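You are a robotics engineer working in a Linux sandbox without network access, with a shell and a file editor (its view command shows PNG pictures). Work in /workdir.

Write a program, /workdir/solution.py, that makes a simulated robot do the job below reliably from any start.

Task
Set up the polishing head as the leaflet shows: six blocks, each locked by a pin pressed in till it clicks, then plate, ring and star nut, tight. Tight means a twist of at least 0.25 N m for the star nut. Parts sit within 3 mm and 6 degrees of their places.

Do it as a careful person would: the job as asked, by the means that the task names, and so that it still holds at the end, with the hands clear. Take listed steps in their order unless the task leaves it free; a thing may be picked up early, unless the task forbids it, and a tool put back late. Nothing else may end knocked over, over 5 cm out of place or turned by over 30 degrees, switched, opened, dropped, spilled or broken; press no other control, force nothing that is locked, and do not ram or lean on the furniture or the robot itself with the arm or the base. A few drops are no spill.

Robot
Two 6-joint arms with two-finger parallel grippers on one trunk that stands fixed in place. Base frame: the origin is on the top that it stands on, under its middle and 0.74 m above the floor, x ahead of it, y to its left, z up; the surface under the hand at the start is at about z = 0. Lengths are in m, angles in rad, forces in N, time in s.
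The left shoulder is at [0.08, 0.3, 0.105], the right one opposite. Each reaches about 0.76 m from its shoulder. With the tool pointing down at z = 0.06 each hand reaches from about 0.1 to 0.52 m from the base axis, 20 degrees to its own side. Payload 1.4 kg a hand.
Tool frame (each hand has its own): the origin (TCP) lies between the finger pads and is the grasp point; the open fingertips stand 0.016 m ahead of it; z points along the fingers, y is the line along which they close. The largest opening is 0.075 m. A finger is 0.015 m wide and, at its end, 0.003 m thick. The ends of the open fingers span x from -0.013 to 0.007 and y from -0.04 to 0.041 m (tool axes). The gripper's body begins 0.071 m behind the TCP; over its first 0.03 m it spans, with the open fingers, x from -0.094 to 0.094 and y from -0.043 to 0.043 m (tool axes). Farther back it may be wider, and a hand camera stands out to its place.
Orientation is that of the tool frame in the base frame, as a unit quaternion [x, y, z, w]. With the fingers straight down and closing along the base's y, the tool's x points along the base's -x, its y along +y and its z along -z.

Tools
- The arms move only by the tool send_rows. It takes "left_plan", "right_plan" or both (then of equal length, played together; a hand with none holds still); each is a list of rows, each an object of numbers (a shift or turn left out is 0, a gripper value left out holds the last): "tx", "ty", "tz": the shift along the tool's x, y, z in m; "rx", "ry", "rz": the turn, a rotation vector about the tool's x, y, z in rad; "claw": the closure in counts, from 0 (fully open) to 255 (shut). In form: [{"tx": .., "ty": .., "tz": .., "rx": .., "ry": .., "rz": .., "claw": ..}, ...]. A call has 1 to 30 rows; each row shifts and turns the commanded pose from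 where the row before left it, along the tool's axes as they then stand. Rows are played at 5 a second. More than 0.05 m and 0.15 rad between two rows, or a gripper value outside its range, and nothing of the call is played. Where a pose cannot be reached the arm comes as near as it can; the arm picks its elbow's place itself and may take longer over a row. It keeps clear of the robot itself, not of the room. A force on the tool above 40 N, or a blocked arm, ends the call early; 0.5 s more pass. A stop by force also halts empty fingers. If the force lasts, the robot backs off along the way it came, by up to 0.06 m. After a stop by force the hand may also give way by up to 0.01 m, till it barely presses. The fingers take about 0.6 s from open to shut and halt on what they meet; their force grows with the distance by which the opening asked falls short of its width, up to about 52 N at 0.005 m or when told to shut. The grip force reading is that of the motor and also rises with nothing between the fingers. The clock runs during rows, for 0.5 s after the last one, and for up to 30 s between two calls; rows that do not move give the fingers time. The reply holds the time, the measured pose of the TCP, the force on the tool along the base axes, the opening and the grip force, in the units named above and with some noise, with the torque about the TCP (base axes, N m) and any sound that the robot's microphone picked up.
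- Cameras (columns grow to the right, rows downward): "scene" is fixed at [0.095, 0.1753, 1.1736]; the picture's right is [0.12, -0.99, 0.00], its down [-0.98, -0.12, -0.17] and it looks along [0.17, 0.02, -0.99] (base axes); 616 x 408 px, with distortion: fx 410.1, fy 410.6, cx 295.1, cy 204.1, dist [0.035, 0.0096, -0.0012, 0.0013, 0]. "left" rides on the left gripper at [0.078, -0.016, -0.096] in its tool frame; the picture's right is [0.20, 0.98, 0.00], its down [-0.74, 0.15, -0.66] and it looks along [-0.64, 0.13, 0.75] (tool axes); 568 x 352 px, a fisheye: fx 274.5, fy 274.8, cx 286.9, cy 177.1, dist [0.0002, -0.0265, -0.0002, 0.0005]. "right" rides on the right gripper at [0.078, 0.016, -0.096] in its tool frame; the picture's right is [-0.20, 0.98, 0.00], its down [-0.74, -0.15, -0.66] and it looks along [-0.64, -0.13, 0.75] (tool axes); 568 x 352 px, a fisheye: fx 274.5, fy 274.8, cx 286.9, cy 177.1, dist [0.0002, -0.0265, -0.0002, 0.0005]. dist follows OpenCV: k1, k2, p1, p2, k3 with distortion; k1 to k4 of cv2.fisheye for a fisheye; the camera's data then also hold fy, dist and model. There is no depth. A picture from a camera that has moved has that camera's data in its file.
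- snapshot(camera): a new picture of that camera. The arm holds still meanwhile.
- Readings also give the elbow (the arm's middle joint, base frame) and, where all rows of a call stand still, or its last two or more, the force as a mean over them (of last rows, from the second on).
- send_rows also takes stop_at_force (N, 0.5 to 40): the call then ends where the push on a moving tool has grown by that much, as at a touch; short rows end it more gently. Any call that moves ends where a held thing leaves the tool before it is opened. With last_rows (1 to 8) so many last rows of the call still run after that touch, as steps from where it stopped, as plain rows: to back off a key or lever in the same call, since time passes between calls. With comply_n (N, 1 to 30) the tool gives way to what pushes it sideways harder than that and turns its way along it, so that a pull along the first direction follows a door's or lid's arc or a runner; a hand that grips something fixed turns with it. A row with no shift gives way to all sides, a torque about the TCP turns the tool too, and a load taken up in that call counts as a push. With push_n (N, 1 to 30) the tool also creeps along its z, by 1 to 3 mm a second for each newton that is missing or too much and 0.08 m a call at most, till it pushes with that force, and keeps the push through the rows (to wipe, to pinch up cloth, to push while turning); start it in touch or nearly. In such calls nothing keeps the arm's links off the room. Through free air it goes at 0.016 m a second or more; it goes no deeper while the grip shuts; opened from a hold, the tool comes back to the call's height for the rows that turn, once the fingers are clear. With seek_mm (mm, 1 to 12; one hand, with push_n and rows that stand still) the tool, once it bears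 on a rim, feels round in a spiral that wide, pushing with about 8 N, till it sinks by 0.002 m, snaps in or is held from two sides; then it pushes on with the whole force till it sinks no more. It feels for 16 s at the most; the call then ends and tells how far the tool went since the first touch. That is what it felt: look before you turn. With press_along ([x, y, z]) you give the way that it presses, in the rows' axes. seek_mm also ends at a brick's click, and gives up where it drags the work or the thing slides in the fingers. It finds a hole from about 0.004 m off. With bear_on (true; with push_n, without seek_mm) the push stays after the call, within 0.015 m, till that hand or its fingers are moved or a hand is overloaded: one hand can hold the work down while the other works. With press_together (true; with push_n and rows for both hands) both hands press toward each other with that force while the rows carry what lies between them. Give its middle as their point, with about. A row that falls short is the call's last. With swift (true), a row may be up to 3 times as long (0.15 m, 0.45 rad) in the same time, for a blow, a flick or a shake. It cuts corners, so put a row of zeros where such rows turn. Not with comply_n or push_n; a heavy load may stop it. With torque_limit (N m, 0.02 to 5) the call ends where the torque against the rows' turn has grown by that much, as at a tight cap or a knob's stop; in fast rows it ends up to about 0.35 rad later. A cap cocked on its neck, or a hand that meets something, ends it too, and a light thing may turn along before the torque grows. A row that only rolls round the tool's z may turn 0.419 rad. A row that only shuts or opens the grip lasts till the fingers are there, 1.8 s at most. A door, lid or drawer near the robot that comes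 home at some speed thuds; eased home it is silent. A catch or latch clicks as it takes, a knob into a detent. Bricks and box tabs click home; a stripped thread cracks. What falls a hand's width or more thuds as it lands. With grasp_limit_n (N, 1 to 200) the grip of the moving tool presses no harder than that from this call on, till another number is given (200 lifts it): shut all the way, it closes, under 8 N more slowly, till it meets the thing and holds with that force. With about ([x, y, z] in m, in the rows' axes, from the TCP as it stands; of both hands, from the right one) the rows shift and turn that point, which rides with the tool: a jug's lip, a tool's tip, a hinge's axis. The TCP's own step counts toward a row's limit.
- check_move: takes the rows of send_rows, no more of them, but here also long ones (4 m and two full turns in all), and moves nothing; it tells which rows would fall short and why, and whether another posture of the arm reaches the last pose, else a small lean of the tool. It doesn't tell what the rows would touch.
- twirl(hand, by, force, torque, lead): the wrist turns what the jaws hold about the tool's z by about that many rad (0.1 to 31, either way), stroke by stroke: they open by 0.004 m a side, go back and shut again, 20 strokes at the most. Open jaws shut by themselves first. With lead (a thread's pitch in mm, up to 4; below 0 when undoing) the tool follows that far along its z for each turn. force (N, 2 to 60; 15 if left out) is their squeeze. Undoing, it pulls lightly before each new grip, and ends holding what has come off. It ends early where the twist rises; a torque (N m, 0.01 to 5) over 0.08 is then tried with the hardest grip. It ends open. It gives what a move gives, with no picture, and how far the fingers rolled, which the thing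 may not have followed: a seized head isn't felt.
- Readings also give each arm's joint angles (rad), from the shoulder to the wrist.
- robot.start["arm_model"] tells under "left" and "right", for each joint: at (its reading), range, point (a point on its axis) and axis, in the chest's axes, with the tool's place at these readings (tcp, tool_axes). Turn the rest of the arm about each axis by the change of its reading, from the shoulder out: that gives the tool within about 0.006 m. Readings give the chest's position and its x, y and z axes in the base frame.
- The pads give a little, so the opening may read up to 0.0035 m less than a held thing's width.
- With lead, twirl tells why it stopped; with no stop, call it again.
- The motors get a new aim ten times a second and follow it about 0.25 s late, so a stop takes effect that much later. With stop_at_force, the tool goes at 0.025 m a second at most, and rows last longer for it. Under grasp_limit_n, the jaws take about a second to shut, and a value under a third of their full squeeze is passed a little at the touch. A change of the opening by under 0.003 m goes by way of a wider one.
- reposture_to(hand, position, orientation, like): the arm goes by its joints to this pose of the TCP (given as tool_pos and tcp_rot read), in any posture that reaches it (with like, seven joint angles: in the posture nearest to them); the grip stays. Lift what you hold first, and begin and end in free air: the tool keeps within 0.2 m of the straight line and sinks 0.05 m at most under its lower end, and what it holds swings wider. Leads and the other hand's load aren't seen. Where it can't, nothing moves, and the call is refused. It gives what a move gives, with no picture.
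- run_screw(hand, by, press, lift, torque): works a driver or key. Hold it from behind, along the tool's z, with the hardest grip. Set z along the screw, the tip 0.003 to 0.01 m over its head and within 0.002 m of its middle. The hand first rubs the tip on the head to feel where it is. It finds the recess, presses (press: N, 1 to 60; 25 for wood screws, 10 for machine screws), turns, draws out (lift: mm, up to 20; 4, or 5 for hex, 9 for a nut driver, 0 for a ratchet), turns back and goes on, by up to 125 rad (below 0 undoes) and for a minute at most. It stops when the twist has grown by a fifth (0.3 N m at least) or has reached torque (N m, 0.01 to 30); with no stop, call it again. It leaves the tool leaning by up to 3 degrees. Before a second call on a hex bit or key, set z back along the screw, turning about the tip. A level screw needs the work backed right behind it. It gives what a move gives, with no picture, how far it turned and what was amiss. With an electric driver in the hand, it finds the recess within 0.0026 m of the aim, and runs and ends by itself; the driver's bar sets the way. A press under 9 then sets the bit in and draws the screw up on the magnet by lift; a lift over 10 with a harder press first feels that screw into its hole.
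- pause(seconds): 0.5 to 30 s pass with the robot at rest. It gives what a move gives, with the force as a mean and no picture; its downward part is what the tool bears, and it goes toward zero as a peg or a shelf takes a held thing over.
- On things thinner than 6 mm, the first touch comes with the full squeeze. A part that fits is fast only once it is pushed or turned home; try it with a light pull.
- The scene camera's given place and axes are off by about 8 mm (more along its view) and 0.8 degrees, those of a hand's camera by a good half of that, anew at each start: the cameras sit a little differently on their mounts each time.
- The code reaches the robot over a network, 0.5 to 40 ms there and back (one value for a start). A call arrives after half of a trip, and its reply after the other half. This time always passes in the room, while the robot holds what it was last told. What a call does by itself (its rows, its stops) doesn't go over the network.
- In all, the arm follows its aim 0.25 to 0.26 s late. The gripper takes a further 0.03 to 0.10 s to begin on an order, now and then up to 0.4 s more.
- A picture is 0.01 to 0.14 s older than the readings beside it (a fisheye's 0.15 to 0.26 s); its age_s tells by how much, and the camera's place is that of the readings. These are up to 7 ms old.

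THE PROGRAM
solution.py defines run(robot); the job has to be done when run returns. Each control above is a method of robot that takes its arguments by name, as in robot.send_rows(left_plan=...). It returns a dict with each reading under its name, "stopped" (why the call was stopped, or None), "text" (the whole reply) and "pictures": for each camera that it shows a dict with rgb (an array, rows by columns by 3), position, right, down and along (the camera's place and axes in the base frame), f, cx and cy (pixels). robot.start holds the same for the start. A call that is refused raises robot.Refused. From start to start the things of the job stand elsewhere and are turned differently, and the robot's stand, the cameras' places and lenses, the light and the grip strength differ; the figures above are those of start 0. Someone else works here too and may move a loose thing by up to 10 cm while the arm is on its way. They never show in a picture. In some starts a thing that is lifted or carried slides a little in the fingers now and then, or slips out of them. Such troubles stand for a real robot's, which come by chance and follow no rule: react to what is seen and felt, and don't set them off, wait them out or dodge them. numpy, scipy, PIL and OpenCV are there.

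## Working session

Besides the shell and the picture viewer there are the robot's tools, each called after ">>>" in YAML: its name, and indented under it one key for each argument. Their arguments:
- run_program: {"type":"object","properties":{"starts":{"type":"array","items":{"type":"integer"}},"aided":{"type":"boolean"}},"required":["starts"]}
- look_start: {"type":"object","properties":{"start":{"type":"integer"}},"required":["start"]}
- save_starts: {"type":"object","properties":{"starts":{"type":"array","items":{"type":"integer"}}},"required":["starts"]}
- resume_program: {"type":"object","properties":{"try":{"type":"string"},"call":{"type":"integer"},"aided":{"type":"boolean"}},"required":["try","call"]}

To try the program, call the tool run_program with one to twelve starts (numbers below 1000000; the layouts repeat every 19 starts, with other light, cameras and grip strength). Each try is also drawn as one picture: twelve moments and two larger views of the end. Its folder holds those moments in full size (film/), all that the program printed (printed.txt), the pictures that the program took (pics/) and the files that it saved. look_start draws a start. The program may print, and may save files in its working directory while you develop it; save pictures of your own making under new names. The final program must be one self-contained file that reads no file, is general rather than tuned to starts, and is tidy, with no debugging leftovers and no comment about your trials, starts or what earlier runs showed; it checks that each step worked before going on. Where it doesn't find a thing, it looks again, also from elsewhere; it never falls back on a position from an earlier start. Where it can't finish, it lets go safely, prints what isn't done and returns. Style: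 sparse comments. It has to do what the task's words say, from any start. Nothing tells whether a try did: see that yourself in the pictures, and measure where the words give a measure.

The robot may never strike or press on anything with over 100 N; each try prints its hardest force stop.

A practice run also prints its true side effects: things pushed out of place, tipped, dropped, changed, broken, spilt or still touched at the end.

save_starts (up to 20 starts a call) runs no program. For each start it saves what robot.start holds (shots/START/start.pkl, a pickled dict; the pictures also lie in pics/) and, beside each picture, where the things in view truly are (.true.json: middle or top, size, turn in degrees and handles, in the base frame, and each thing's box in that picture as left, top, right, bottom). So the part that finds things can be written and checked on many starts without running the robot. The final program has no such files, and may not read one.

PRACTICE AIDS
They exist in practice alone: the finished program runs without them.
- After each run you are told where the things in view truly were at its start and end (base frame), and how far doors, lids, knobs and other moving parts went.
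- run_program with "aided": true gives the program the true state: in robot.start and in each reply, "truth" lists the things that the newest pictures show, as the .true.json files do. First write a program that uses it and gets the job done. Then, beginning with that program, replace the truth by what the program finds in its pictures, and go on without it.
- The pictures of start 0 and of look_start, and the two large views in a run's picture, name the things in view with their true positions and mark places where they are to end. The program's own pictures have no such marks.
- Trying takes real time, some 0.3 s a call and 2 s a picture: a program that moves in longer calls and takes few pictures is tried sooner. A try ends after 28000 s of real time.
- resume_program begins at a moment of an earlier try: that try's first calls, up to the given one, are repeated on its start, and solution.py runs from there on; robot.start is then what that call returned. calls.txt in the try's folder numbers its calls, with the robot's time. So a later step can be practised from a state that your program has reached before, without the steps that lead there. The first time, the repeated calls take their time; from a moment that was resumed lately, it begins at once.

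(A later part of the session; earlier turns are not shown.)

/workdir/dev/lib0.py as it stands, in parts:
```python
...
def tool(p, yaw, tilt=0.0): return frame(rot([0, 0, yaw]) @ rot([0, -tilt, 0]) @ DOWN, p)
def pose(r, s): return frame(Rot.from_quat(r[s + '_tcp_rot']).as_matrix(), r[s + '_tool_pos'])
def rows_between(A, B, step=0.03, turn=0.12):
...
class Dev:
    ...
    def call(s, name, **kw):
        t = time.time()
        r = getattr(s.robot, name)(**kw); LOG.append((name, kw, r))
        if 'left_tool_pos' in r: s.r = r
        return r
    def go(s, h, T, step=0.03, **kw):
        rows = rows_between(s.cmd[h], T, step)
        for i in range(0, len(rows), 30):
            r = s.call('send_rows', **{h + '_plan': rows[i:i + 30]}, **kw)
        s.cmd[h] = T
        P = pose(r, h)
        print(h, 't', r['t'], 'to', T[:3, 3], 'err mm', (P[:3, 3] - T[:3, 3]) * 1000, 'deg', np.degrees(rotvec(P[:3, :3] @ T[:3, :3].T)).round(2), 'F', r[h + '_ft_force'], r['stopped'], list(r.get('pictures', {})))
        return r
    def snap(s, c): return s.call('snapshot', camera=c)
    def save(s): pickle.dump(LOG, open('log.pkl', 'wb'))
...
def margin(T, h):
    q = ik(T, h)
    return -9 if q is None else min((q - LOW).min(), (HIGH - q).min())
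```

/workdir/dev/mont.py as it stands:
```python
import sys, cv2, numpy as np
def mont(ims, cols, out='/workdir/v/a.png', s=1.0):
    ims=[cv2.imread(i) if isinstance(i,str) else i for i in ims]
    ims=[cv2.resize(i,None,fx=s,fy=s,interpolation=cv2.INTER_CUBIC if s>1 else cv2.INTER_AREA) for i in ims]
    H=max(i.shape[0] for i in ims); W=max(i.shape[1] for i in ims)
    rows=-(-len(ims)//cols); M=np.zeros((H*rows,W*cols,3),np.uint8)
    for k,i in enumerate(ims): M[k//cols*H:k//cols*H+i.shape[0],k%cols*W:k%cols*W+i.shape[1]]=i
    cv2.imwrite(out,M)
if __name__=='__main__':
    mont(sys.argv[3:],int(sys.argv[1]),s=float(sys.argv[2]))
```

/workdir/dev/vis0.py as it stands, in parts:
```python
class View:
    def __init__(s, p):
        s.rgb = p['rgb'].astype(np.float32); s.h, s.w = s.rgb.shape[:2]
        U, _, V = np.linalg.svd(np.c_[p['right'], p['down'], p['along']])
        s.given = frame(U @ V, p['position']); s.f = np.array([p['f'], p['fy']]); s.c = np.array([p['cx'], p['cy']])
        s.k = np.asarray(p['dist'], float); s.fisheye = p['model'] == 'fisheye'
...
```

```bash
mkdir -p /workdir/src; cd /workdir/src; cat > a_geometry.py <<'EOF'
"""Sets up the polishing head: six blocks, six lock pins, clamp plate, water ring and star nut."""
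import itertools
import time
from types import SimpleNamespace

import cv2
import numpy as np
from scipy.optimize import least_squares
from scipy.spatial import ConvexHull
from scipy.spatial.transform import Rotation

MM = 0.001
DEG = np.pi / 180
UP = np.array([0.0, 0.0, 1.0])
DOWN = np.diag([-1.0, 1.0, -1.0])


# ---------------------------------------------------------------- poses

def rx(a):
    c, s = np.cos(a), np.sin(a)
    return np.array([[1, 0, 0], [0, c, -s], [0, s, c]])


def ry(a):
    c, s = np.cos(a), np.sin(a)
    return np.array([[c, 0, s], [0, 1, 0], [-s, 0, c]])


def rz(a):
    c, s = np.cos(a), np.sin(a)
    return np.array([[c, -s, 0], [s, c, 0], [0, 0, 1]])


def rot(v):
    return cv2.Rodrigues(np.array(v, float))[0]


def rotvec(R):
    s = np.array([R[2, 1] - R[1, 2], R[0, 2] - R[2, 0], R[1, 0] - R[0, 1]]) / 2
    sine, cosine = np.linalg.norm(s), (np.trace(R) - 1) / 2
    if cosine < -0.9:
        return Rotation.from_matrix(R).as_rotvec()
    return s * (np.arctan2(sine, cosine) / sine if sine > 1e-12 else 1.0)


def frame(R, p):
    T = np.eye(4)
    T[:3, :3], T[:3, 3] = R, p
    return T


def shift(x=0.0, y=0.0, z=0.0):
    return frame(np.eye(3), [x, y, z])


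def upright(p, yaw=0.0):
    return frame(rz(yaw), p)


def inv(T):
    return frame(T[:3, :3].T, -T[:3, :3].T @ T[:3, 3])


def apply(T, X):
    return np.asarray(X) @ T[:3, :3].T + T[:3, 3]


def twist(x):
    return frame(rot(x[3:]), x[:3])


def untwist(T):
    return np.r_[T[:3, 3], rotvec(T[:3, :3])]


def unit(v):
    return v / (np.linalg.norm(v, axis=-1, keepdims=True) + 1e-12)


def wrap(a, period=2 * np.pi):
    return (a + period / 2) % period - period / 2


def yaw_of(T):
    return np.arctan2(T[1, 0] - T[0, 1], T[0, 0] + T[1, 1])


def lean_of(T):
    return np.arccos(np.clip(T[2, 2], -1, 1))


def apart(A, B):
    return np.linalg.norm(A[:2, 3] - B[:2, 3])


def tool(p, yaw, tilt=0.0, roll=0.0):
    """Tool pose with the fingers down, the camera looking along yaw and the fingers swung ahead by tilt."""
    return frame(rz(yaw) @ rx(roll) @ ry(-tilt) @ DOWN, p)


# ---------------------------------------------------------------- arm kinematics

SIDE = {'left': 1.0, 'right': -1.0}
UPPER_ARM, FOREARM, WRIST_DROP, ELBOW_BEND = 0.264, 0.2522, 0.074, 0.2403
WRIST_TO_TCP = np.array([0.044, 0.0, 0.1662])
LOW = np.array([-2.58, -1.53, 0.035, -1.535, -1.535, -2.059])
HIGH = np.array([2.58, 2.05, 3.05, 1.535, 1.535, 2.059])


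def arm_base(hand):
    return np.array([0.06, 0.3 * SIDE[hand], 0.105])


def chain(q, hand):
    """Shoulder, elbow, forearm end, wrist centre and the tool pose."""
    A = rz(q[0])
    shoulder = arm_base(hand) + 0.02 * A[:, 0]
    elbow = shoulder + UPPER_ARM * A @ ry(q[1])[:, 2]
    end = elbow + FOREARM * A @ ry(q[1] + q[2] - ELBOW_BEND)[:, 2]
    A = A @ ry(q[1] + q[2] + q[3] - np.pi)
    wrist = end - WRIST_DROP * A[:, 2]
    R = A @ rx(q[4]) @ rz(q[5]) @ DOWN
    return shoulder, elbow, end, wrist, frame(R, wrist + R @ WRIST_TO_TCP)


def fk(q, hand):
    return chain(q, hand)[4]


def ik(T, hand):
    R = T[:3, :3]
    w = T[:3, 3] - R @ WRIST_TO_TCP - arm_base(hand)
    pan = np.arctan2(w[1], w[0])
    M = rz(-pan) @ R @ DOWN
    pitch = np.arctan2(M[0, 2], M[2, 2])
    x = np.hypot(w[0], w[1]) - 0.02 + WRIST_DROP * np.sin(pitch)
    z = w[2] + WRIST_DROP * np.cos(pitch)
    c = (x * x + z * z - UPPER_ARM ** 2 - FOREARM ** 2) / (2 * UPPER_ARM * FOREARM)
    if abs(c) > 1:
        return None
    bend = np.arccos(c)
    lift = np.arctan2(x, z) - np.arctan2(FOREARM * np.sin(bend), UPPER_ARM + FOREARM * c)
    elbow = bend + ELBOW_BEND
    return np.array([pan, lift, elbow, pitch + np.pi - lift - elbow,
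                     -np.arcsin(np.clip(M[1, 2], -1, 1)), np.arctan2(M[1, 0], M[1, 1])])


EOF
cat > b_vision.py <<'EOF'
# ---------------------------------------------------------------- pictures

# Weights on red, green and blue that are high inside a surface of that finish and low around it.
FINISH = {
    'blue': (-1.0, 0.0, 1.0), 'steel': (1.0, 0.0, -1.0), 'red': (1.0, -0.8, -0.2), 'yellow': (0.5, 0.4, -0.9),
    'black': (-0.33, -0.34, -0.33), 'grey': (-0.9, -0.3, 0.7),
}


class View:
    """One picture with its lens; points are given in the camera's frame."""

    def __init__(self, picture):
        self.rgb = np.asarray(picture['rgb'], np.float32)[..., :3]
        self.h, self.w = self.rgb.shape[:2]
        U, _, V = np.linalg.svd(np.c_[picture['right'], picture['down'], picture['along']])
        self.given = frame(U @ V, picture['position'])
        self.f = np.array([picture['f'], picture.get('fy', picture['f'])], float)
        self.c = np.array([picture['cx'], picture['cy']], float)
        self.k = np.r_[np.asarray(picture.get('dist', ()), float), np.zeros(5)]
        self.fisheye = picture.get('model') == 'fisheye'

    def project(self, X):
        k = self.k
        if self.fisheye:
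            r = np.hypot(X[:, 0], X[:, 1]) + 1e-12
            t = np.arctan2(r, X[:, 2])
            u = t * t
            return X[:, :2] * (t * (1 + u * (k[0] + u * (k[1] + u * (k[2] + u * k[3])))) / r)[:, None] * self.f + self.c
        x, y = (X[:, :2] / np.maximum(X[:, 2:], 0.02)).T
        u = x * x + y * y
        g = 1 + u * (k[0] + u * (k[1] + u * k[4]))
        return np.c_[x * g + 2 * k[2] * x * y + k[3] * (u + 2 * x * x),
                     y * g + 2 * k[3] * x * y + k[2] * (u + 2 * y * y)] * self.f + self.c

    def rays(self, uv):
        uv = np.asarray(uv, float).reshape(-1, 2)
        m, k = (uv - self.c) / self.f, self.k
        if self.fisheye:
            d = np.linalg.norm(m, axis=1) + 1e-12
            t = d
            for _ in range(8):
                u = t * t
                t = d / (1 + u * (k[0] + u * (k[1] + u * (k[2] + u * k[3]))))
            return np.c_[m * (np.sin(t) / d)[:, None], np.cos(t)]
        X = np.c_[m, np.ones(len(m))]
        for _ in range(6):
            X[:, :2] += (uv - self.project(X)) / self.f
        return unit(X)

    def shows(self, X, border=4):
        uv = self.project(X)
        inside = (uv > border).all(1) & (uv < [self.w - 1 - border, self.h - 1 - border]).all(1)
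        return inside & (unit(X)[:, 2] > 0.5)

    def colours(self, uv):
        flat = uv.reshape(-1, uv.shape[-2], 2).astype(np.float32)
        out = cv2.remap(self.rgb, flat[..., 0], flat[..., 1], cv2.INTER_CUBIC, borderMode=cv2.BORDER_REPLICATE)
        return out.reshape(uv.shape[:-1] + (3,))

    def find_edges(self, uv, normal, weights, reach):
        """Offset along each normal to where the weighted colour falls most steeply, and that fall."""
        s = np.arange(-reach - 1.5, reach + 1.51, 0.5)
        along = np.c_[-normal[:, 1], normal[:, 0]][:, None]
        at = uv[:, None] + s[None, :, None] * normal[:, None]
        profile = np.einsum('ijk,ik->ij', sum(self.colours(at + k * along) for k in (-1, 0, 1)) / 3, weights)
        fall, s = profile[:, :-3] - profile[:, 3:], (s[:-3] + s[3:]) / 2
        a, b, c = fall[:, :-2], fall[:, 1:-1], fall[:, 2:]
        merit = b * ((b >= a) & (b > c)) * np.exp(-0.5 * (s[1:-1] / (reach + 0.5)) ** 2)
        k, i = np.arange(len(uv)), merit.argmax(1)
        a, b, c = a[k, i], b[k, i], c[k, i]
        return s[i + 1] + np.clip(0.25 * (a - c) / np.minimum(a - 2 * b + c, -1e-6), -0.25, 0.25), b * (merit[k, i] > 0)


class Piece:
    """A convex solid. Its outline is matched where it lies at or above the height `above`."""

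    def __init__(self, points, finish=None, above=-1.0, hole=False):
        self.points, self.finish, self.above, self.hole = np.asarray(points, float), finish, above, hole
        self.planes = np.unique(ConvexHull(self.points).equations.round(7), axis=0)
        self.centre = (self.points.min(0) + self.points.max(0)) / 2
        self.radius = np.linalg.norm(self.points - self.centre, axis=1).max()

    def outline(self, eye, spacing):
        """Points on the outline seen from the eye, with their tangents and outward directions."""
        n = self.planes[np.argmax(self.planes[:, :3] @ eye + self.planes[:, 3]), :3]
        d = self.points - eye
        a = unit(np.cross(n, [0.36, 0.48, 0.8]))
        flat = d / np.maximum(-d @ n, 1e-4)[:, None] @ np.c_[a, np.cross(n, a)]
        i = cv2.convexHull(((flat - flat.mean(0)) * 1000).astype(np.float32), returnPoints=False)[:, 0]
        j = np.roll(i, -1)
        arc = np.linalg.norm(unit(d[j]) - unit(d[i]), axis=1) + 1e-9
        ends = np.cumsum(arc)
        s = np.arange(spacing / 2, ends[-1], spacing)
        k = np.searchsorted(ends, s)
        left = (ends[k] - s) / arc[k]
        out = unit(np.cross(d[i], d[j]))
        out *= -np.sign(out @ (self.points.mean(0) - eye))[:, None]
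        corners = ends[(out * np.roll(out, -1, 0)).sum(1) < 0.75]
        smooth = (abs(wrap(s[:, None] - corners, ends[-1])) > 0.006).all(1)
        X = self.points[i[k]] * left[:, None] + self.points[j[k]] * (1 - left[:, None])
        keep = smooth & (X[:, 2] >= self.above - 1e-6)
        self.last = (i[k][keep], j[k][keep], left[keep])
        return X[keep], unit(self.points[j[k]] - self.points[i[k]])[keep], out[k][keep]

    def entry(self, eye, directions):
        """Distance from the eye at which each ray enters the solid, infinite for a miss."""
        to = self.centre - eye
        along = directions @ to
        near = np.flatnonzero((to @ to - along ** 2 < self.radius ** 2) & (along > -self.radius))
        t = np.full(len(directions), np.inf)
        if len(near):
            slope = directions[near] @ self.planes[:, :3].T
            hit = -(self.planes[:, :3] @ eye + self.planes[:, 3]) / np.where(abs(slope) < 1e-9, 1e-9, slope)
            enter = np.where(slope < 0, hit, 0).max(1)
            t[near] = np.where(enter < np.where(slope >= 0, hit, np.inf).min(1), enter, np.inf)
        return t

    def gap(self, X):
        """Lower bound of the distance from points to the solid, negative inside."""
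        return (X @ self.planes[:, :3].T + self.planes[:, 3]).max(1)


def placed(pieces, T):
    return [(piece, T) for piece in pieces]


def edge_samples(view, T, pieces, scene, spacing=3.0, clearance=2.5):
    """Outline points of the pieces at pose T that are in view and hidden by nothing in the scene."""
    eye = inv(T)[:3, 3]
    shown = [piece for piece in pieces if piece.finish and not (piece.hole and eye[2] < piece.centre[2] + 0.02)]
    parts = [piece.outline(eye, spacing / view.f[0]) for piece in shown]
    X, tangent, out = (np.vstack(column) for column in zip(*parts))
    owner = np.concatenate([np.full(len(part[0]), k) for k, part in enumerate(parts)])
    Y = apply(T, X)
    ok = view.shows(Y)
    index = np.flatnonzero(ok)
    X, Y, tangent, out, owner = X[ok], Y[ok], tangent[ok] @ T[:3, :3].T, out[ok] @ T[:3, :3].T, owner[ok]
    n, depth = len(X), np.linalg.norm(Y, axis=1)
    rays = np.vstack([unit(unit(Y) + k * clearance / view.f[0] * out) for k in (-1, 1)])
    finish = np.array([piece.finish for piece in shown])[owner]
    hole = np.array([piece.hole for piece in shown])[owner]
    ok = np.ones(n, bool)
    for piece, P in placed(pieces, T) + scene:
        if piece.hole:
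            continue
        t = piece.entry(inv(P)[:3, 3], rays @ P[:3, :3])
        other = owner != (shown.index(piece) if P is T and piece in shown else -1)
        front = np.minimum(t[:n], t[n:]) < depth * (1 - 0.02 * hole) - 2.5 * MM
        ok &= ~(other & (front | ((finish == piece.finish) & np.isfinite(t[n:]) & ~hole)))
    Y, tangent, out = Y[ok], tangent[ok], out[ok]
    uv = view.project(Y)
    step = unit(view.project(Y + 1e-4 * tangent) - uv)
    normal = np.c_[-step[:, 1], step[:, 0]]
    normal *= np.sign((normal * (view.project(Y + 1e-4 * out) - uv)).sum(1))[:, None]
    return SimpleNamespace(X=X[ok], uv=uv, normal=normal, tangent=tangent, out=out, finish=finish[ok], hole=hole[ok],
                           index=index[ok], shown=shown)


def match_edges(view, samples, reach, least=7.0):
    """Model points that found an edge, and the planes through the camera on which these edges lie."""
    if len(samples.X) == 0:
        return np.zeros(0, bool), np.zeros((0, 3))
    weights = np.array([FINISH[name] for name in samples.finish])
    offset, fall = view.find_edges(samples.uv, samples.normal, weights, reach)
    planes = unit(np.cross(view.rays(samples.uv + offset[:, None] * samples.normal), samples.tangent))
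    planes *= np.sign((planes * samples.out).sum(1))[:, None]
    return fall > least, planes


def fit_pose(view, pieces, T0, spread, scene=(), reaches=(6, 3, 2), start=None):
    """Pose in the camera's frame that lays the outlines on the picture's edges.

    spread: what the guess T0 may be off by, as six deviations or a covariance in the thing's own frame."""
    spread = np.asarray(spread, float)
    W = np.diag(spread ** -2.0) if spread.ndim == 1 else np.linalg.inv(spread)
    T = T0 if start is None else start
    fit = SimpleNamespace(T=T, share=0.0, count=0, seen=0, info=np.zeros((6, 6)), strain=0.0)
    for reach in reaches:
        samples = edge_samples(view, T, pieces, list(scene), 3.0 if reach < 8 else 5.0)
        found, planes = match_edges(view, samples, reach)
        if found.sum() < 8:
            return fit
        X, planes, scale = samples.X[found], planes[found], max(0.45, reach / 3.5)
        for step in range(5):
            Y = apply(T, X)
            gain = view.f[0] / np.linalg.norm(Y, axis=1)
            r = (planes * Y).sum(1) * gain
            local = planes @ T[:3, :3]
            J = np.c_[local, np.cross(X, local)] * gain[:, None]
            soft = scale * (2 if step < 2 else 1)
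            w = 0.25 / scale ** 2 / (1 + (r / soft) ** 2) ** 1.5
            info = J.T @ (J * w[:, None])
            T = T @ twist(-np.linalg.solve(info + W, J.T @ (w * r) + W @ untwist(inv(T0) @ T)))
    good = abs(r) < 0.9
    off = untwist(inv(T0) @ T)
    return SimpleNamespace(T=T, share=good.sum() / len(found), count=int(good.sum()), seen=len(found), info=info,
                           strain=float(np.sqrt(off @ W @ off)), samples=samples, found=found, planes=planes, r=r)


EOF
cat > ../dev/lib.py <<'EOF'
import glob, pickle, os, sys
for _f in sorted(glob.glob('/workdir/src/[a-z]_*.py')): exec(compile(open(_f).read(), _f, 'exec'))
from mont import mont
np.set_printoptions(precision=3, suppress=True, linewidth=170)
def reading(r, h): return frame(Rotation.from_quat(r[h + '_tcp_rot']).as_matrix(), r[h + '_tool_pos'])
def load(run):
    L = pickle.load(open(glob.glob(f'/workdir/runs/{run}*/log.pkl')[0], 'rb')); out = []
    for n, k, r in L:
        if 'left_tool_pos' in r: last = r
        if n == 'snapshot':
            v = View(r['pictures'][k['camera']]); v.hand = k['camera']; v.r = last; v.truth = r.get('truth'); out.append(v)
    return out, L[0][2].get('truth')
def draw(v, fits, s=2.0, crop=None, gamma=1.0):
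    im = cv2.resize((255 * (v.rgb[..., ::-1] / 255) ** gamma).astype(np.uint8), None, fx=s, fy=s, interpolation=cv2.INTER_CUBIC)
    U = []
    for f in fits:
        if not hasattr(f, 'samples'): continue
        good = np.zeros(len(f.found), bool); good[np.flatnonzero(f.found)[abs(f.r) < .9]] = True
        uv = v.project(apply(f.T, f.samples.X)); U.append(uv)
        for u, g in zip(uv, good): cv2.circle(im, tuple(((u + .5) * s - .5).round().astype(int).tolist()), 1, (0, 255, 0) if g else (255, 0, 255), -1)
    if crop and U:
        c = (np.vstack(U).mean(0) * s).astype(int); im = cv2.copyMakeBorder(im, crop, crop, crop, crop, 0)[c[1] + crop // 2:c[1] + crop // 2 + crop, c[0] + crop // 2:c[0] + crop // 2 + crop]
    return im
def bundle(make, g, free, obs, rounds=3, reach=(3, 2), verbose=True):
    """obs: list of [view, T, spread, scene, arg]; make(g, arg) -> pieces"""
    for rnd in range(rounds):
        A = np.eye(len(free)) * 1e-2; b = np.zeros(len(free)); cache = {}; R = []
        for o in obs:
            v, T, spread, scene, arg = o[:5]
            if arg not in cache: cache[arg] = (make(g, arg), [make({**g, k: g[k] + 0.01}, arg) for k in free])
            P, Ps = cache[arg]
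            if len(o) == 5: o.append(T)
            f = fit_pose(v, P, o[5], spread, scene, reach, start=T); o[1] = f.T; o[6:] = [f]
            if f.count < 15: continue
            idx = [P.index(p) for p in f.samples.shown]
            def pts(Q): return np.vstack([Q[k].points[P[k].last[0]] * P[k].last[2][:, None] + Q[k].points[P[k].last[1]] * (1 - P[k].last[2][:, None]) for k in idx])[f.samples.index][f.found]
            X = pts(P); Y = apply(f.T, X); gain = v.f[0] / np.linalg.norm(Y, axis=1); r = (f.planes * Y).sum(1) * gain; loc = f.planes @ f.T[:3, :3]
            J = np.c_[loc, np.cross(X, loc)] * gain[:, None]; Jg = np.stack([((pts(Q) - X) * loc).sum(1) * gain / .01 for Q in Ps], 1)
            sc = max(.45, reach[-1] / 3.5); w = .25 / sc ** 2 / (1 + (r / sc) ** 2) ** 1.5; W = np.diag(np.array(spread) ** -2.)
            Hi = np.linalg.inv(J.T @ (J * w[:, None]) + W); B = Jg.T @ (J * w[:, None])
            A += Jg.T @ (Jg * w[:, None]) - B @ Hi @ B.T; b += Jg.T @ (w * r) - B @ Hi @ (J.T @ (w * r) + W @ untwist(inv(o[5]) @ f.T)); R.append(r)
        x = np.clip(-np.linalg.solve(A, b) * 1.3, -1.5, 1.5)
        for k, d in zip(free, x): g[k] += d
    if verbose: print({k: round(float(v), 2) for k, v in g.items()}, 'med', np.median(abs(np.concatenate(R))).round(3), 'sd', np.sqrt(np.diag(np.linalg.inv(A))).round(2), 'share', np.round([o[6].share for o in obs], 2))
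    return g
def turned(profile, n=40, at=(0, 0)):
    a = np.arange(n) * 2 * np.pi / n
    return np.vstack([np.c_[at[0] + r * np.cos(a), at[1] + r * np.sin(a), np.full(n, z)] for r, z in profile]) * MM
EOF
cd ../dev; cat > e3.py <<'EOF'
def run(robot):
    d = Dev(robot)
    tr = robot.start['truth']
    rng = np.random.default_rng(2)
    def jgo(h, T):
        a, b = ik(d.cmd[h], h), ik(T, h)
        n = int(max(np.abs(a - b).max() / 0.08, 1)) + 1
        rows = []
        P = d.cmd[h]
        for i in range(1, n + 1):
            Q = fk(a + (b - a) * i / n, h); rows += rows_between(P, Q, 0.045, 0.14); P = Q
        rows += [{}] * 2
        for i in range(0, len(rows), 30): r = d.call('send_rows', **{h + '_plan': rows[i:i + 30]})
        d.cmd[h] = T
    def at(n): return [np.array(t['centre']) for t in tr if t['name'] == n]
    def look(h, c, z, yaw, tilt, back=0.0):
        p = np.array([c[0], c[1], z]) - back * np.array([np.cos(yaw), np.sin(yaw), 0]); T = tool(p, yaw, tilt)
        if margin(T, h) < 0.03: print('skip', c, yaw, tilt); return
        jgo(h, T); d.snap(h)
    H = at('polishing head')[0]
    for h in ('left', 'right'):
        y0 = -0.8 * SIDE[h]
        look(h, H, 0.14, y0, 0.2, 0.08); look(h, H, 0.14, y0 + 0.8, 0.2, 0.08); look(h, H, 0.14, y0 - 0.8, 0.2, 0.08);  look(h, H, 0.12, y0, 0.4, 0.04)
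    jgo('left', tool([0.3, 0.3, 0.15], 0, 0.1)); jgo('right', tool([0.3, -0.2, 0.15], 0, 0.1))
    for c in at('abrasive block')[:2] + at('abrasive block')[3:5]:
        y0 = np.arctan2(c[1] - .3, c[0] - .06)
        for dy, tilt in ((-0.9, 0.0), (0, 0.45), (0.9, 0.1)): look('left', c, 0.10, y0 + dy, tilt, 0.01)
    for c in [at('lock pin')[1], at('lock pin')[2], at('star nut')[0], at('water ring')[0], at('clamp plate')[0]]:
        y0 = np.arctan2(c[1] + .3, c[0] - .06)
        for z, tilt, back in ((0.09, 0.0, -0.03), (0.07, 0.05, 0.0), (0.07, 0.35, 0.01), (0.06, 0.7, 0.04)): look('right', c, z, y0, tilt, back)
        look('right', c, 0.12, y0, 0.2, 0)
    d.save()
EOF
cat lib0.py e3.py > ../solution.py
```

```text
(no output)
```

>>> run_program:
  starts: [10]
  aided: true

```text
start 10: the program ran to its end; ended at 134 s after 92 calls; force stops 0; side effects: none; picture: runs/005_start10/film.png
truly, at the start (base frame, m): polishing head middle [0.335, -0.025, 0.04], turned -90.0 degrees; abrasive block middle [0.261, 0.187, 0.029], turned -89.0 degrees; abrasive block middle [0.212, 0.33, 0.029], turned 166.0 degrees; abrasive block middle [0.355, 0.425, 0.029], turned -118.0 degrees; abrasive block middle [0.373, 0.177, 0.029], turned -8.0 degrees; abrasive block middle [0.399, 0.326, 0.029], turned 1.0 degrees; abrasive block middle [0.544, 0.373, 0.029], turned 132.0 degrees; clamp plate middle [0.418, -0.249, 0.008], turned -94.0 degrees; water ring middle [0.417, -0.401, 0.006], turned 49.0 degrees; lock pin middle [0.263, -0.211, 0.021], turned -90.0 degrees; lock pin middle [0.137, -0.141, 0.017], turned 109.0 degrees; lock pin middle [0.263, -0.319, 0.021], turned -90.0 degrees; lock pin middle [0.317, -0.211, 0.021], turned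 -90.0 degrees; lock pin middle [0.317, -0.265, 0.021], turned -90.0 degrees; lock pin middle [0.317, -0.319, 0.021], turned -90.0 degrees; star nut middle [0.311, -0.45, 0.008], turned 120.0 degrees
truly, at the end (base frame, m): polishing head middle [0.335, -0.025, 0.04], turned -90.0 degrees; abrasive block middle [0.261, 0.183, 0.029], turned -89.0 degrees; abrasive block middle [0.212, 0.33, 0.029], turned 166.0 degrees; abrasive block middle [0.355, 0.425, 0.029], turned -118.0 degrees; abrasive block middle [0.373, 0.177, 0.029], turned -8.0 degrees; abrasive block middle [0.399, 0.326, 0.029], turned 1.0 degrees; abrasive block middle [0.544, 0.373, 0.029], turned 132.0 degrees; clamp plate middle [0.418, -0.249, 0.008], turned -94.0 degrees; lock pin middle [0.263, -0.211, 0.021], turned -90.0 degrees; lock pin middle [0.137, -0.141, 0.017], turned 109.0 degrees; lock pin middle [0.263, -0.319, 0.021], turned -90.0 degrees; lock pin middle [0.317, -0.211, 0.021], turned -90.0 degrees; lock pin middle [0.317, -0.265, 0.021], turned -90.0 degrees; lock pin middle [0.317, -0.319, 0.021], turned -90.0 degrees; star nut middle [0.311, -0.45, 0.008], turned 120.0 degrees; pin holder middle [0.29, -0.265, 0.007], turned -90.0 degrees
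```

```bash
cd /workdir/dev; cat > shapes.py <<'EOF'
from lib import *
def prism(x0, w0, x1, w1, z0, z1): return np.array([[x, s * w, z] for x, w in ((x0, w0), (x1, w1)) for s in (-1, 1) for z in (z0, z1)]) * MM
GH = {'R': 143.0, 'rs': 129.81, 'zs': 11.17, 'ro': 8.97, 'rh': 3.95, 'hub': 43.31, 'zh': 7.35, 'x1': 52.25, 'y1': 21.2, 'x2': 117.92, 'y2': 27.24, 'w': 3.57, 'zr': 8.67, 'zb': -10., 'st': 5., 'zt': 50.}
def head(g, arg=None):
    P = [Piece(turned([(g['R'], 0), (g['R'], g['zb'])], 120), 'blue', 0), Piece(turned([(g['hub'], 0), (g['hub'], g['zh'])], 60), 'steel', g['zh'] * MM), Piece(turned([(g['st'], 0), (g['st'], g['zt'])], 16), 'steel' if arg else None, 0.02)]
    for i in range(6):
        A = upright([0, 0, 0], i * np.pi / 3)
        P.append(Piece(apply(A, turned([(g['ro'], 0), (g['ro'], g['zs'])], 32, (g['rs'], 0))), 'steel', g['zs'] * MM))
        P.append(Piece(apply(A, turned([(g['rh'], g['zs'] - .01), (g['rh'], g['zs'])], 24, (g['rs'], 0))), 'black', hole=True))
        for s in (-1, 1):
            P.append(Piece(apply(A, np.array([[x, s * y + k * g['w'] / 2, z] for x, y in ((g['x1'], g['y1']), (g['x2'], g['y2'])) for k in (-1, 1) for z in (0, g['zr'])]) * MM), 'steel', g['zr'] * MM))
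    return P
GB = dict(L=38., wi=18., wo=25., t=8., xi=-28., xo=28., si=16., so=20., xit=-28., xot=28., sit=16., sot=20., h=58.)
def block(g, arg=None):
    return [Piece(prism(-g['L'], g['wi'], g['L'], g['wo'], 0, g['t']), 'black'),
            Piece(np.vstack([prism(g['xi'], g['si'], g['xo'], g['so'], g['t'], g['t'])[::2], prism(g['xit'], g['sit'], g['xot'], g['sot'], g['h'], g['h'])[::2]]), 'red')]
GP = dict(peg=3.5, z0=9., z1=11., z2=14., rc=13.5, rb=9., rk=9., h=33.5, bev=1.5)
def pin(g, arg=None):
    return [Piece(turned([(g['peg'], 0), (g['peg'], g['z0'])], 16)), Piece(turned([(g['rc'], g['z0']), (g['rc'], g['z1']), (g['rb'], g['z2'])]), 'yellow'),
            Piece(turned([(g['rb'], g['z2']), (g['rk'], g['h'] - g['bev']), (g['rk'] - .3 * g['bev'], g['h'] - .3 * g['bev']), (g['rk'] - g['bev'], g['h'])]), 'yellow')]
def fingers_rough(v):
    mount = inv(reading(v.r, v.hand)) @ v.given; w = v.r[v.hand + '_grip_width'] * 500
    return [(Piece(np.array([[x, s * (w + y), z] for x, y, z in [(10, -5, 22), (10, 8, 22), (-8, -5, 22), (-8, 8, 22), (10, -5, -60), (10, 32, -60), (-70, -5, -60), (-70, 32, -60)]]) * MM), inv(mount)) for s in (-1, 1)]
def calibrate(vs, H, hand):
    mount = inv(reading(vs[0].r, hand)) @ vs[0].given
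    def cam(x, v): return fk(ik(reading(v.r, hand), hand) + x[:6], hand) @ mount @ twist(x[6:12])
    def res(x): return np.r_[np.concatenate([untwist(inv(cam(x, v)) @ H @ inv(v.T)) / ([.0008] * 3 + [.004] * 3) for v in vs]), x[:6] / .04, x[6:9] / .004, x[9:] / .008]
    x = least_squares(res, np.zeros(12)).x
    return lambda v: cam(x, v)
EOF
cat > ba3.py <<'EOF'
from shapes import *
vs, tr = load('005'); v4, _ = load('004'); v4 = v4[:38]
g, Ts = pickle.load(open('headfit.pkl', 'rb'))
H = upright([.335, -.025, .030], -np.pi / 2)
obs = [[v, T, [.01] * 3 + [.1] * 3, fingers_rough(v), 1] for v, T in zip(v4, Ts)]
t = time.time(); g = bundle(head, dict(GH), ['st', 'zt'], obs[::3], 5, (6, 4)); g = bundle(head, g, [k for k in GH if k not in ('R', 'zb')], obs, 3); print(time.time() - t)
for v, o in zip(v4, obs): v.T = o[1]
cams = {h: calibrate([v for v in v4 if v.hand == h], H, h) for h in SIDE}
for v in vs: v.C = cams[v.hand](v)
pickle.dump([v.C for v in vs], open('cams5.pkl', 'wb'))
ims = [draw(obs[2][0], [obs[2][6]], 1.5)]
B = [upright([*t['centre'][:2], 0], t['yaw'] * DEG) for t in tr if t['name'] == 'abrasive block']
P = block(GB); obs = []
for v in vs[8:20]:
    for b in B:
        T = inv(v.C) @ b
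        if np.linalg.norm(T[:3, 3]) < .26 and v.shows(apply(T, P[0].points)).all():
            sc = fingers_rough(v) + sum([placed(P, inv(v.C) @ c) for c in B if c is not b], [])
            f = fit_pose(v, P, T, [.005] * 3 + [.02] * 3, sc, (12, 8, 5))
            if f.seen > 50: obs.append([v, f.T, [.005] * 3 + [.02] * 3, sc, 0, T])
print(len(obs))
g = bundle(block, dict(GB), [k for k in GB if k != 'L'], obs, 6, (5, 5)); g = bundle(block, g, [k for k in GB if k != 'L'], obs, 5)
for o in obs[:12]: print(untwist(inv(o[5]) @ o[1]) * ([1000] * 3 + [57.3] * 3))
ims += [np.hstack([draw(o[0], [o[6]], 3, 420) for o in obs[k:k + 2]]) for k in (0, 4, 8)]
mont(ims, 2)
EOF
python3 ba3.py
```

```text
{'R': 143.0, 'rs': 129.81, 'zs': 11.17, 'ro': 8.97, 'rh': 3.95, 'hub': 43.31, 'zh': 7.35, 'x1': 52.25, 'y1': 21.2, 'x2': 117.92, 'y2': 27.24, 'w': 3.57, 'zr': 8.67, 'zb': -10.0, 'st': 5.8, 'zt': 47.26} med 0.105 sd [0.3  0.49] share [0.95 0.95 0.98 0.96 0.97 0.96 0.92 0.95 0.96 0.96 0.94 0.97 0.95]
{'R': 143.0, 'rs': 129.74, 'zs': 11.26, 'ro': 9.02, 'rh': 4.0, 'hub': 43.33, 'zh': 7.41, 'x1': 52.17, 'y1': 21.18, 'x2': 117.88, 'y2': 27.23, 'w': 3.56, 'zr': 8.76, 'zb': -10.0, 'st': 5.85, 'zt': 47.27} med 0.101 sd [0.07 0.09 0.05 0.04 0.06 0.11 0.13 0.03 0.19 0.04 0.06 0.09 0.1  0.18] share [0.96 0.96 0.98 0.96 0.94 0.95 0.97 0.95 0.95 0.96 0.95 0.97 0.97 0.96 0.95 0.96 0.96 0.97 0.92 0.97 0.96 0.94 0.97 0.95 0.96 0.97 0.95 0.96 0.94 0.94 0.94 0.97 0.97
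 0.97 0.97 0.96 0.95 0.96]
15.089115858078003
18
{'L': 38.0, 'wi': 17.75, 'wo': 24.59, 't': 10.04, 'xi': -27.63, 'xo': 27.69, 'si': 18.05, 'so': 21.04, 'xit': -27.39, 'xot': 27.57, 'sit': 18.1, 'sot': 21.03, 'h': 56.96} med 0.146 sd [0.23 0.27 0.42 0.27 0.27 0.25 0.28 0.4  0.39 0.23 0.23 0.5 ] share [0.99 1.   1.   0.99 0.99 0.96 1.   0.89 0.99 0.96 1.   0.96 1.   1.   0.99 1.   1.   0.96]
{'L': 38.0, 'wi': 17.78, 'wo': 24.67, 't': 10.24, 'xi': -27.7, 'xo': 27.73, 'si': 18.11, 'so': 21.15, 'xit': -27.54, 'xot': 27.7, 'sit': 18.13, 'sot': 21.05, 'h': 57.25} med 0.116 sd [0.11 0.13 0.2  0.12 0.12 0.11 0.13 0.23 0.21 0.11 0.11 0.28] share [0.99 1.   1.   0.99 0.99 1.   1.   0.9  1.   0.96 0.99 0.96 1.   1.   0.96 1.   1.   0.97]
[-1.56   0.789 -0.799 -0.224  0.339 -0.893]
[ 1.108  0.012 -1.144  0.712  0.176 -0.686]
[-3.075  3.348  1.389 -0.452  0.25   0.174]
[-5.78   2.142 -1.032 -0.605  0.235 -0.096]
[ 0.665 -7.594  1.611 -0.739 -0.536 -0.478]
[-2.573 -8.022  1.913 -0.257 -0.021  2.02 ]
[ 2.075 -8.33   0.735 -0.345 -1.37  -0.05 ]
[-0.493 -1.073 -2.642  0.018  0.045 -0.775]
[-1.441 -1.305 -2.796  0.525  0.185 -0.872]
[ 1.784  1.962  0.02  -0.1    0.387 -0.17 ]
[-1.415 -0.496 -1.129 -0.484  0.45  -0.092]
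[-0.687  5.129 -2.316 -0.128  0.347 -0.057]
```

View /workdir/v/a.png

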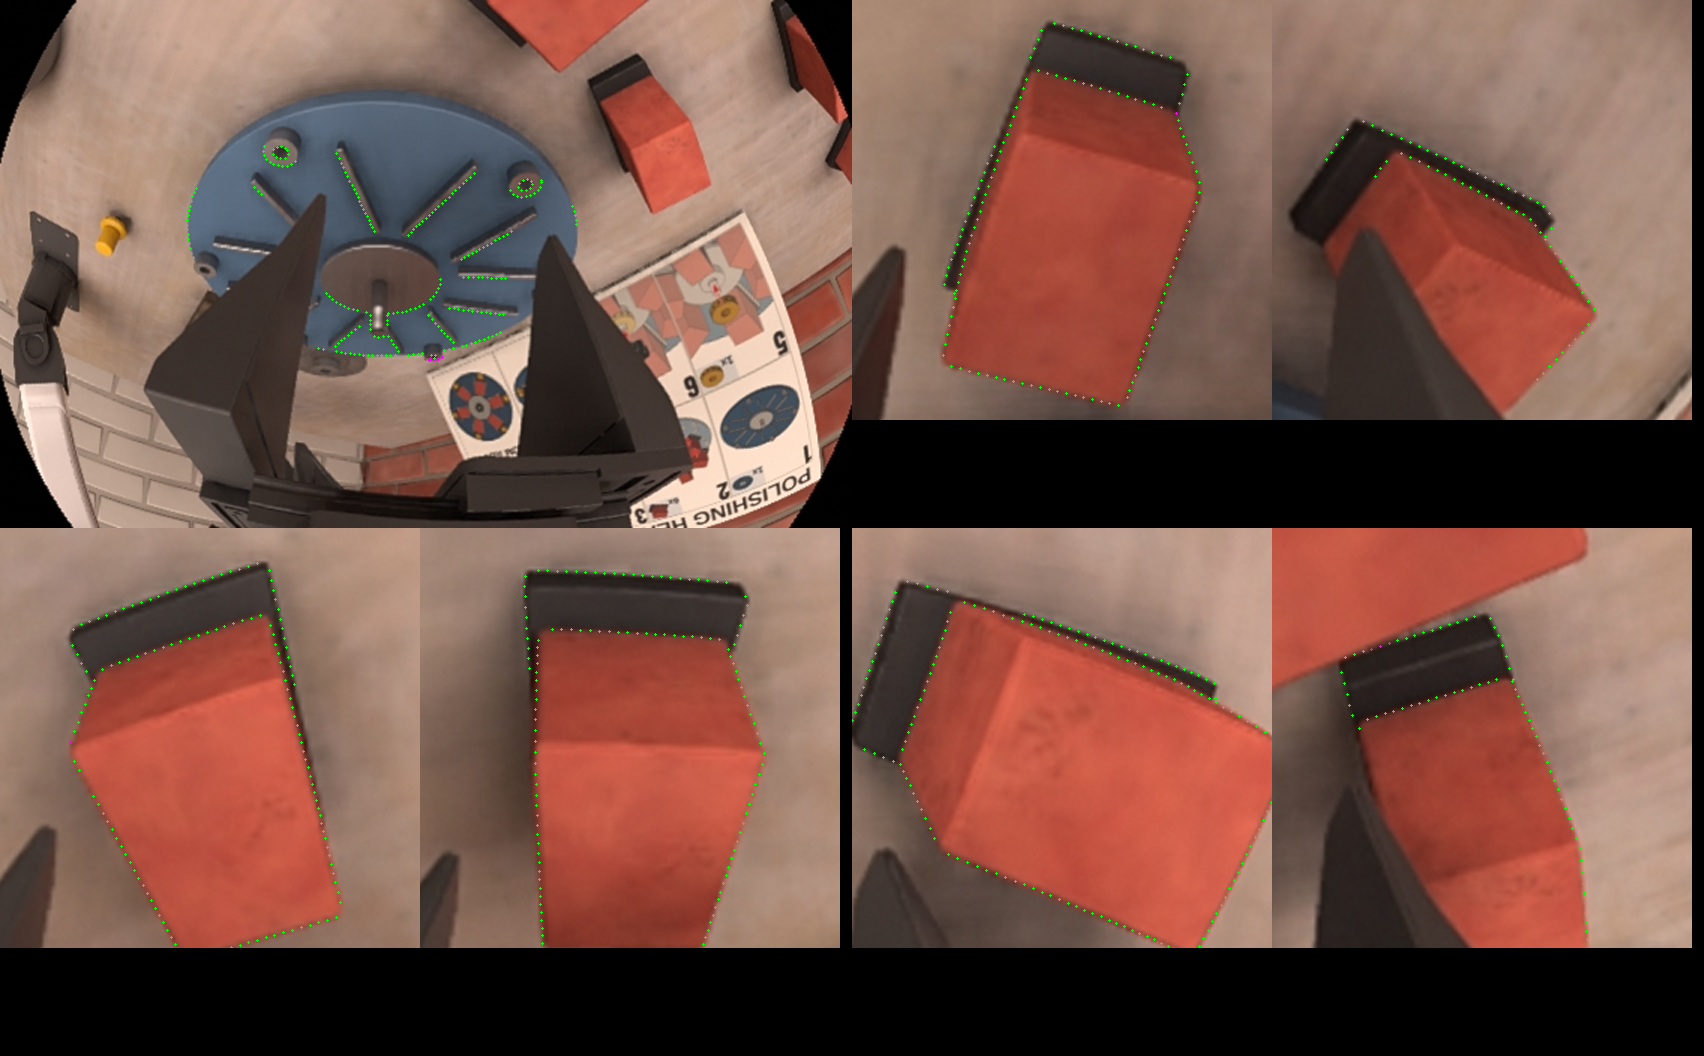

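```bash
cd /workdir/dev; cat >> shapes.py <<'EOF'
GH.update({'rs': 129.74, 'zs': 11.26, 'ro': 9.02, 'rh': 4.0, 'hub': 43.33, 'zh': 7.41, 'x1': 52.17, 'y1': 21.18, 'x2': 117.88, 'y2': 27.23, 'w': 3.56, 'zr': 8.76, 'st': 5.85, 'zt': 47.27})
GPL = dict(R=51., t=4., rb=16., h=16., rh=6.5)
def plate(g, arg=None):
    return [Piece(turned([(g['R'], 0), (g['R'], g['t'])], 64), 'grey'), Piece(turned([(g['rb'], g['t']), (g['rb'], g['h'])])), Piece(turned([(g['rh'], g['h'] - .01), (g['rh'], g['h'])], 24), 'black', hole=True)]
GR = dict(R=20., h=11., rh=6.5)
def ring(g, arg=None):
    return [Piece(turned([(g['R'], 0), (g['R'], g['h'])], 48), 'yellow'), Piece(turned([(g['rh'], g['h'] - .01), (g['rh'], g['h'])], 24), 'black', hole=True)]
GN = dict(R=17., h=16., rl=16.5, r=4.5, rh=6.)
def nut(g, arg=None):
    return [Piece(turned([(g['R'], 0), (g['R'], g['h'])], 48), 'black'), Piece(turned([(g['rh'], g['h'] - .01), (g['rh'], g['h'])], 24), 'black', hole=True)] + [Piece(turned([(g['r'], 0), (g['r'], g['h'] - .7), (g['r'] - .7, g['h'])], 20, (g['rl'] * np.cos(a), g['rl'] * np.sin(a))), 'black') for a in np.arange(6) * np.pi / 3]
EOF
cat > ba4.py <<'EOF'
from shapes import *
vs, tr = load('005')
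for v, C in zip(vs, pickle.load(open('cams5.pkl', 'rb'))): v.C = C
ims = []
for name, make, g, fixed in (('lock pin', pin, GP, ['peg', 'rc', 'h']), ('clamp plate', plate, GPL, ['R', 'rb']), ('water ring', ring, GR, ['R']), ('star nut', nut, GN, ['rl'])):
    B = [upright([*t['centre'][:2], t['foot_top_z'][0]], t['yaw'] * DEG) for t in tr if t['name'] == name]
    P = make(g); obs = []; sp = [.006] * 2 + [.002] + [.008] * 2 + [.03]
    for v in vs[20:]:
        for b in B:
            T = inv(v.C) @ b
            if np.linalg.norm(T[:3, 3]) < .21 and v.shows(apply(T, P[0].points)).all():
                sc = fingers_rough(v) + sum([placed(P, inv(v.C) @ c) for c in B if c is not b], [])
                f = fit_pose(v, P, T, sp, sc, (14, 10, 6, 4))
                if f.seen > 35: obs.append([v, f.T, sp, sc, 0, T])
    print(name, len(obs))
    g = bundle(make, dict(g), [k for k in g if k not in fixed], obs, 5, (4, 4), False); g = bundle(make, g, [k for k in g if k not in fixed], obs, 6)
    print(np.mean([untwist(inv(o[5]) @ o[1]) for o in obs], 0) * 1000)
    obs.sort(key=lambda o: np.linalg.norm(o[1][:3, 3]))
    ims += [draw(o[0], [o[6]], 2.2 if 'plate' in name else 4.2, 400, .7) for o in obs[:4]]
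mont(ims, 4)
EOF
python3 ba4.py
```

```text
lock pin 13
{'peg': 3.5, 'z0': 12.07, 'z1': 11.82, 'z2': 15.2, 'rc': 13.5, 'rb': 8.7, 'rk': 8.77, 'h': 33.5, 'bev': 2.06} med 0.19 sd [0.56 0.43 9.99 0.32 0.11 0.67] share [0.96 1.   1.   0.98 0.98 1.   0.96 0.95 0.92 0.96 0.96 0.89 0.85]
[ 2.763 -2.594 -1.126 -1.099 -1.494  0.278]
clamp plate 1
{'R': 51.0, 't': 1.25, 'rb': 16.0, 'h': 14.22, 'rh': 6.3} med 0.097 sd [1.19 0.88 0.24] share [0.74]
[ 3.928 -3.214  0.076  1.631 -0.779  0.416]
water ring 0Traceback (most recent call last):
  File "/workdir/dev/ba4.py", line 16, in <module>
    g = bundle(make, dict(g), [k for k in g if k not in fixed], obs, 5, (4, 4), False); g = bundle(make, g, [k for k in g if k not in fixed], obs, 6)
                                                                                            ~~~~~~^^^^^^^^^^^^^^^^^^^^^^^^^^^^^^^^^^^^^^^^^^^^^^^^^^^
  File "/workdir/dev/lib.py", line 44, in bundle
    if verbose: print({k: round(float(v), 2) for k, v in g.items()}, 'med', np.median(abs(np.concatenate(R))).round(3), 'sd', np.sqrt(np.diag(np.linalg.inv(A))).round(2), 'share', np.round([o[6].share for o in obs], 2))
                                                                                          ~~~~~~~~~~~~~~^^^
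ValueError: need at least one array to concatenate
```

View /workdir/v/a.png

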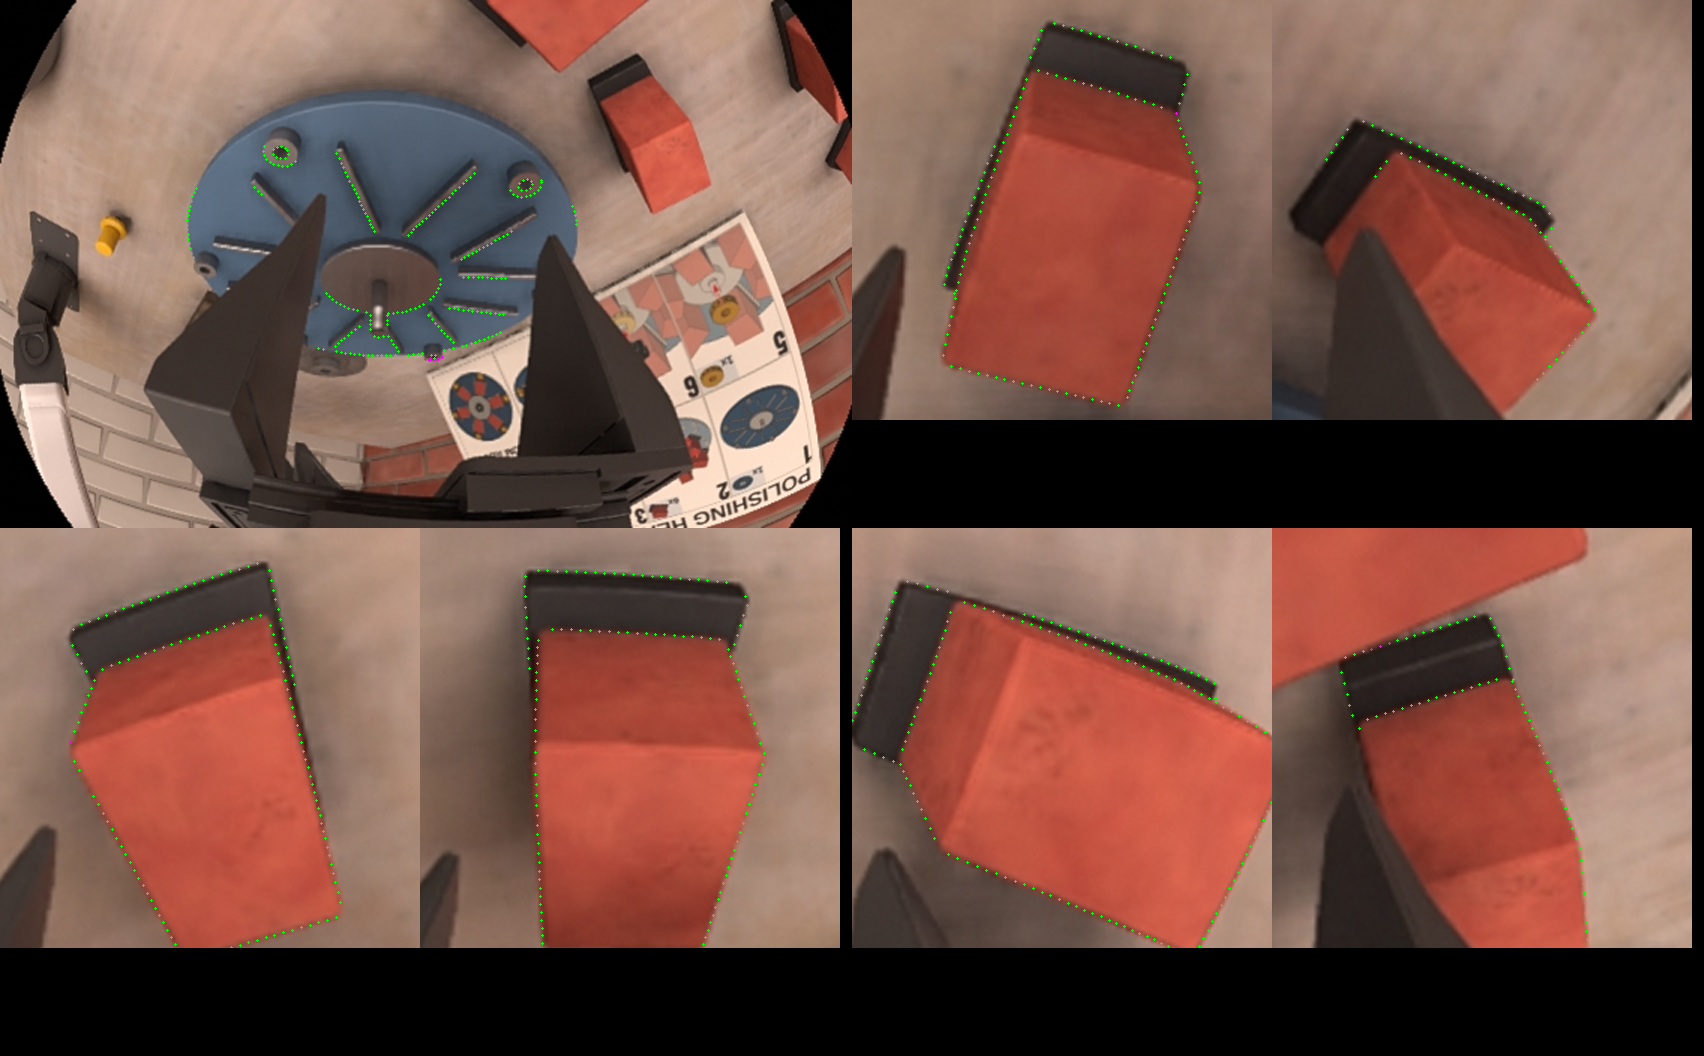

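```bash
cd /workdir/dev; cat > t.py <<'EOF'
from shapes import *
vs, tr = load('005')
for v, C in zip(vs, pickle.load(open('cams5.pkl', 'rb'))): v.C = C
ims=[]
names=['lock pin']*2+['star nut','water ring','clamp plate']
cs=[[t for t in tr if t['name']=='lock pin'][1]['centre'],[t for t in tr if t['name']=='lock pin'][2]['centre']]+[[t for t in tr if t['name']==n][0]['centre'] for n in names[2:]]
print(len(vs))
for i,v in enumerate(vs[20:]):
    c=cs[min(i//5,4)]; Y=apply(inv(v.C),[c]); u=v.project(Y)[0]; print(i,u.round(),np.linalg.norm(Y).round(3), end=' | ')
    if i%5==4: continue
    k=45 if i<20 else 85
    im=cv2.getRectSubPix((255*(v.rgb[...,::-1]/255)**.7).astype(np.uint8),(2*k,2*k),tuple(u)); ims.append(cv2.resize(im[::-1,::-1],(270,270),interpolation=cv2.INTER_CUBIC))
mont(ims,4)
EOF
python3 t.py; cat ../runs/005*/printed.txt
```

```text
45
0 [375. 237.] 0.3 | 1 [376. 261.] 0.322 | 2 [366. 229.] 0.332 | 3 [366. 229.] 0.331 | 4 [383. 239.] 0.289 | 5 [ 435. -154.] 0.257 | 6 [ 461. -141.] 0.217 | 7 [ 504. -132.] 0.18 | 8 [602. -37.] 0.138 | 9 [ 448. -145.] 0.237 | 10 [ 264. -196.] 0.324 | 11 [ 255. -193.] 0.279 | 12 [ 241. -202.] 0.231 | 13 [ 226. -210.] 0.161 | 14 [ 261. -198.] 0.294 | 15 [ 197. -166.] 0.316 | 16 [ 178. -159.] 0.273 | 17 [ 142. -172.] 0.228 | 18 [  78. -141.] 0.159 | 19 [ 187. -168.] 0.29 | 20 [164. -74.] 0.227 | 21 [153. -74.] 0.208 | 22 [121. -83.] 0.172 | 23 [ 88. -59.] 0.127 | 24 [154. -61.] 0.229 | 
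```

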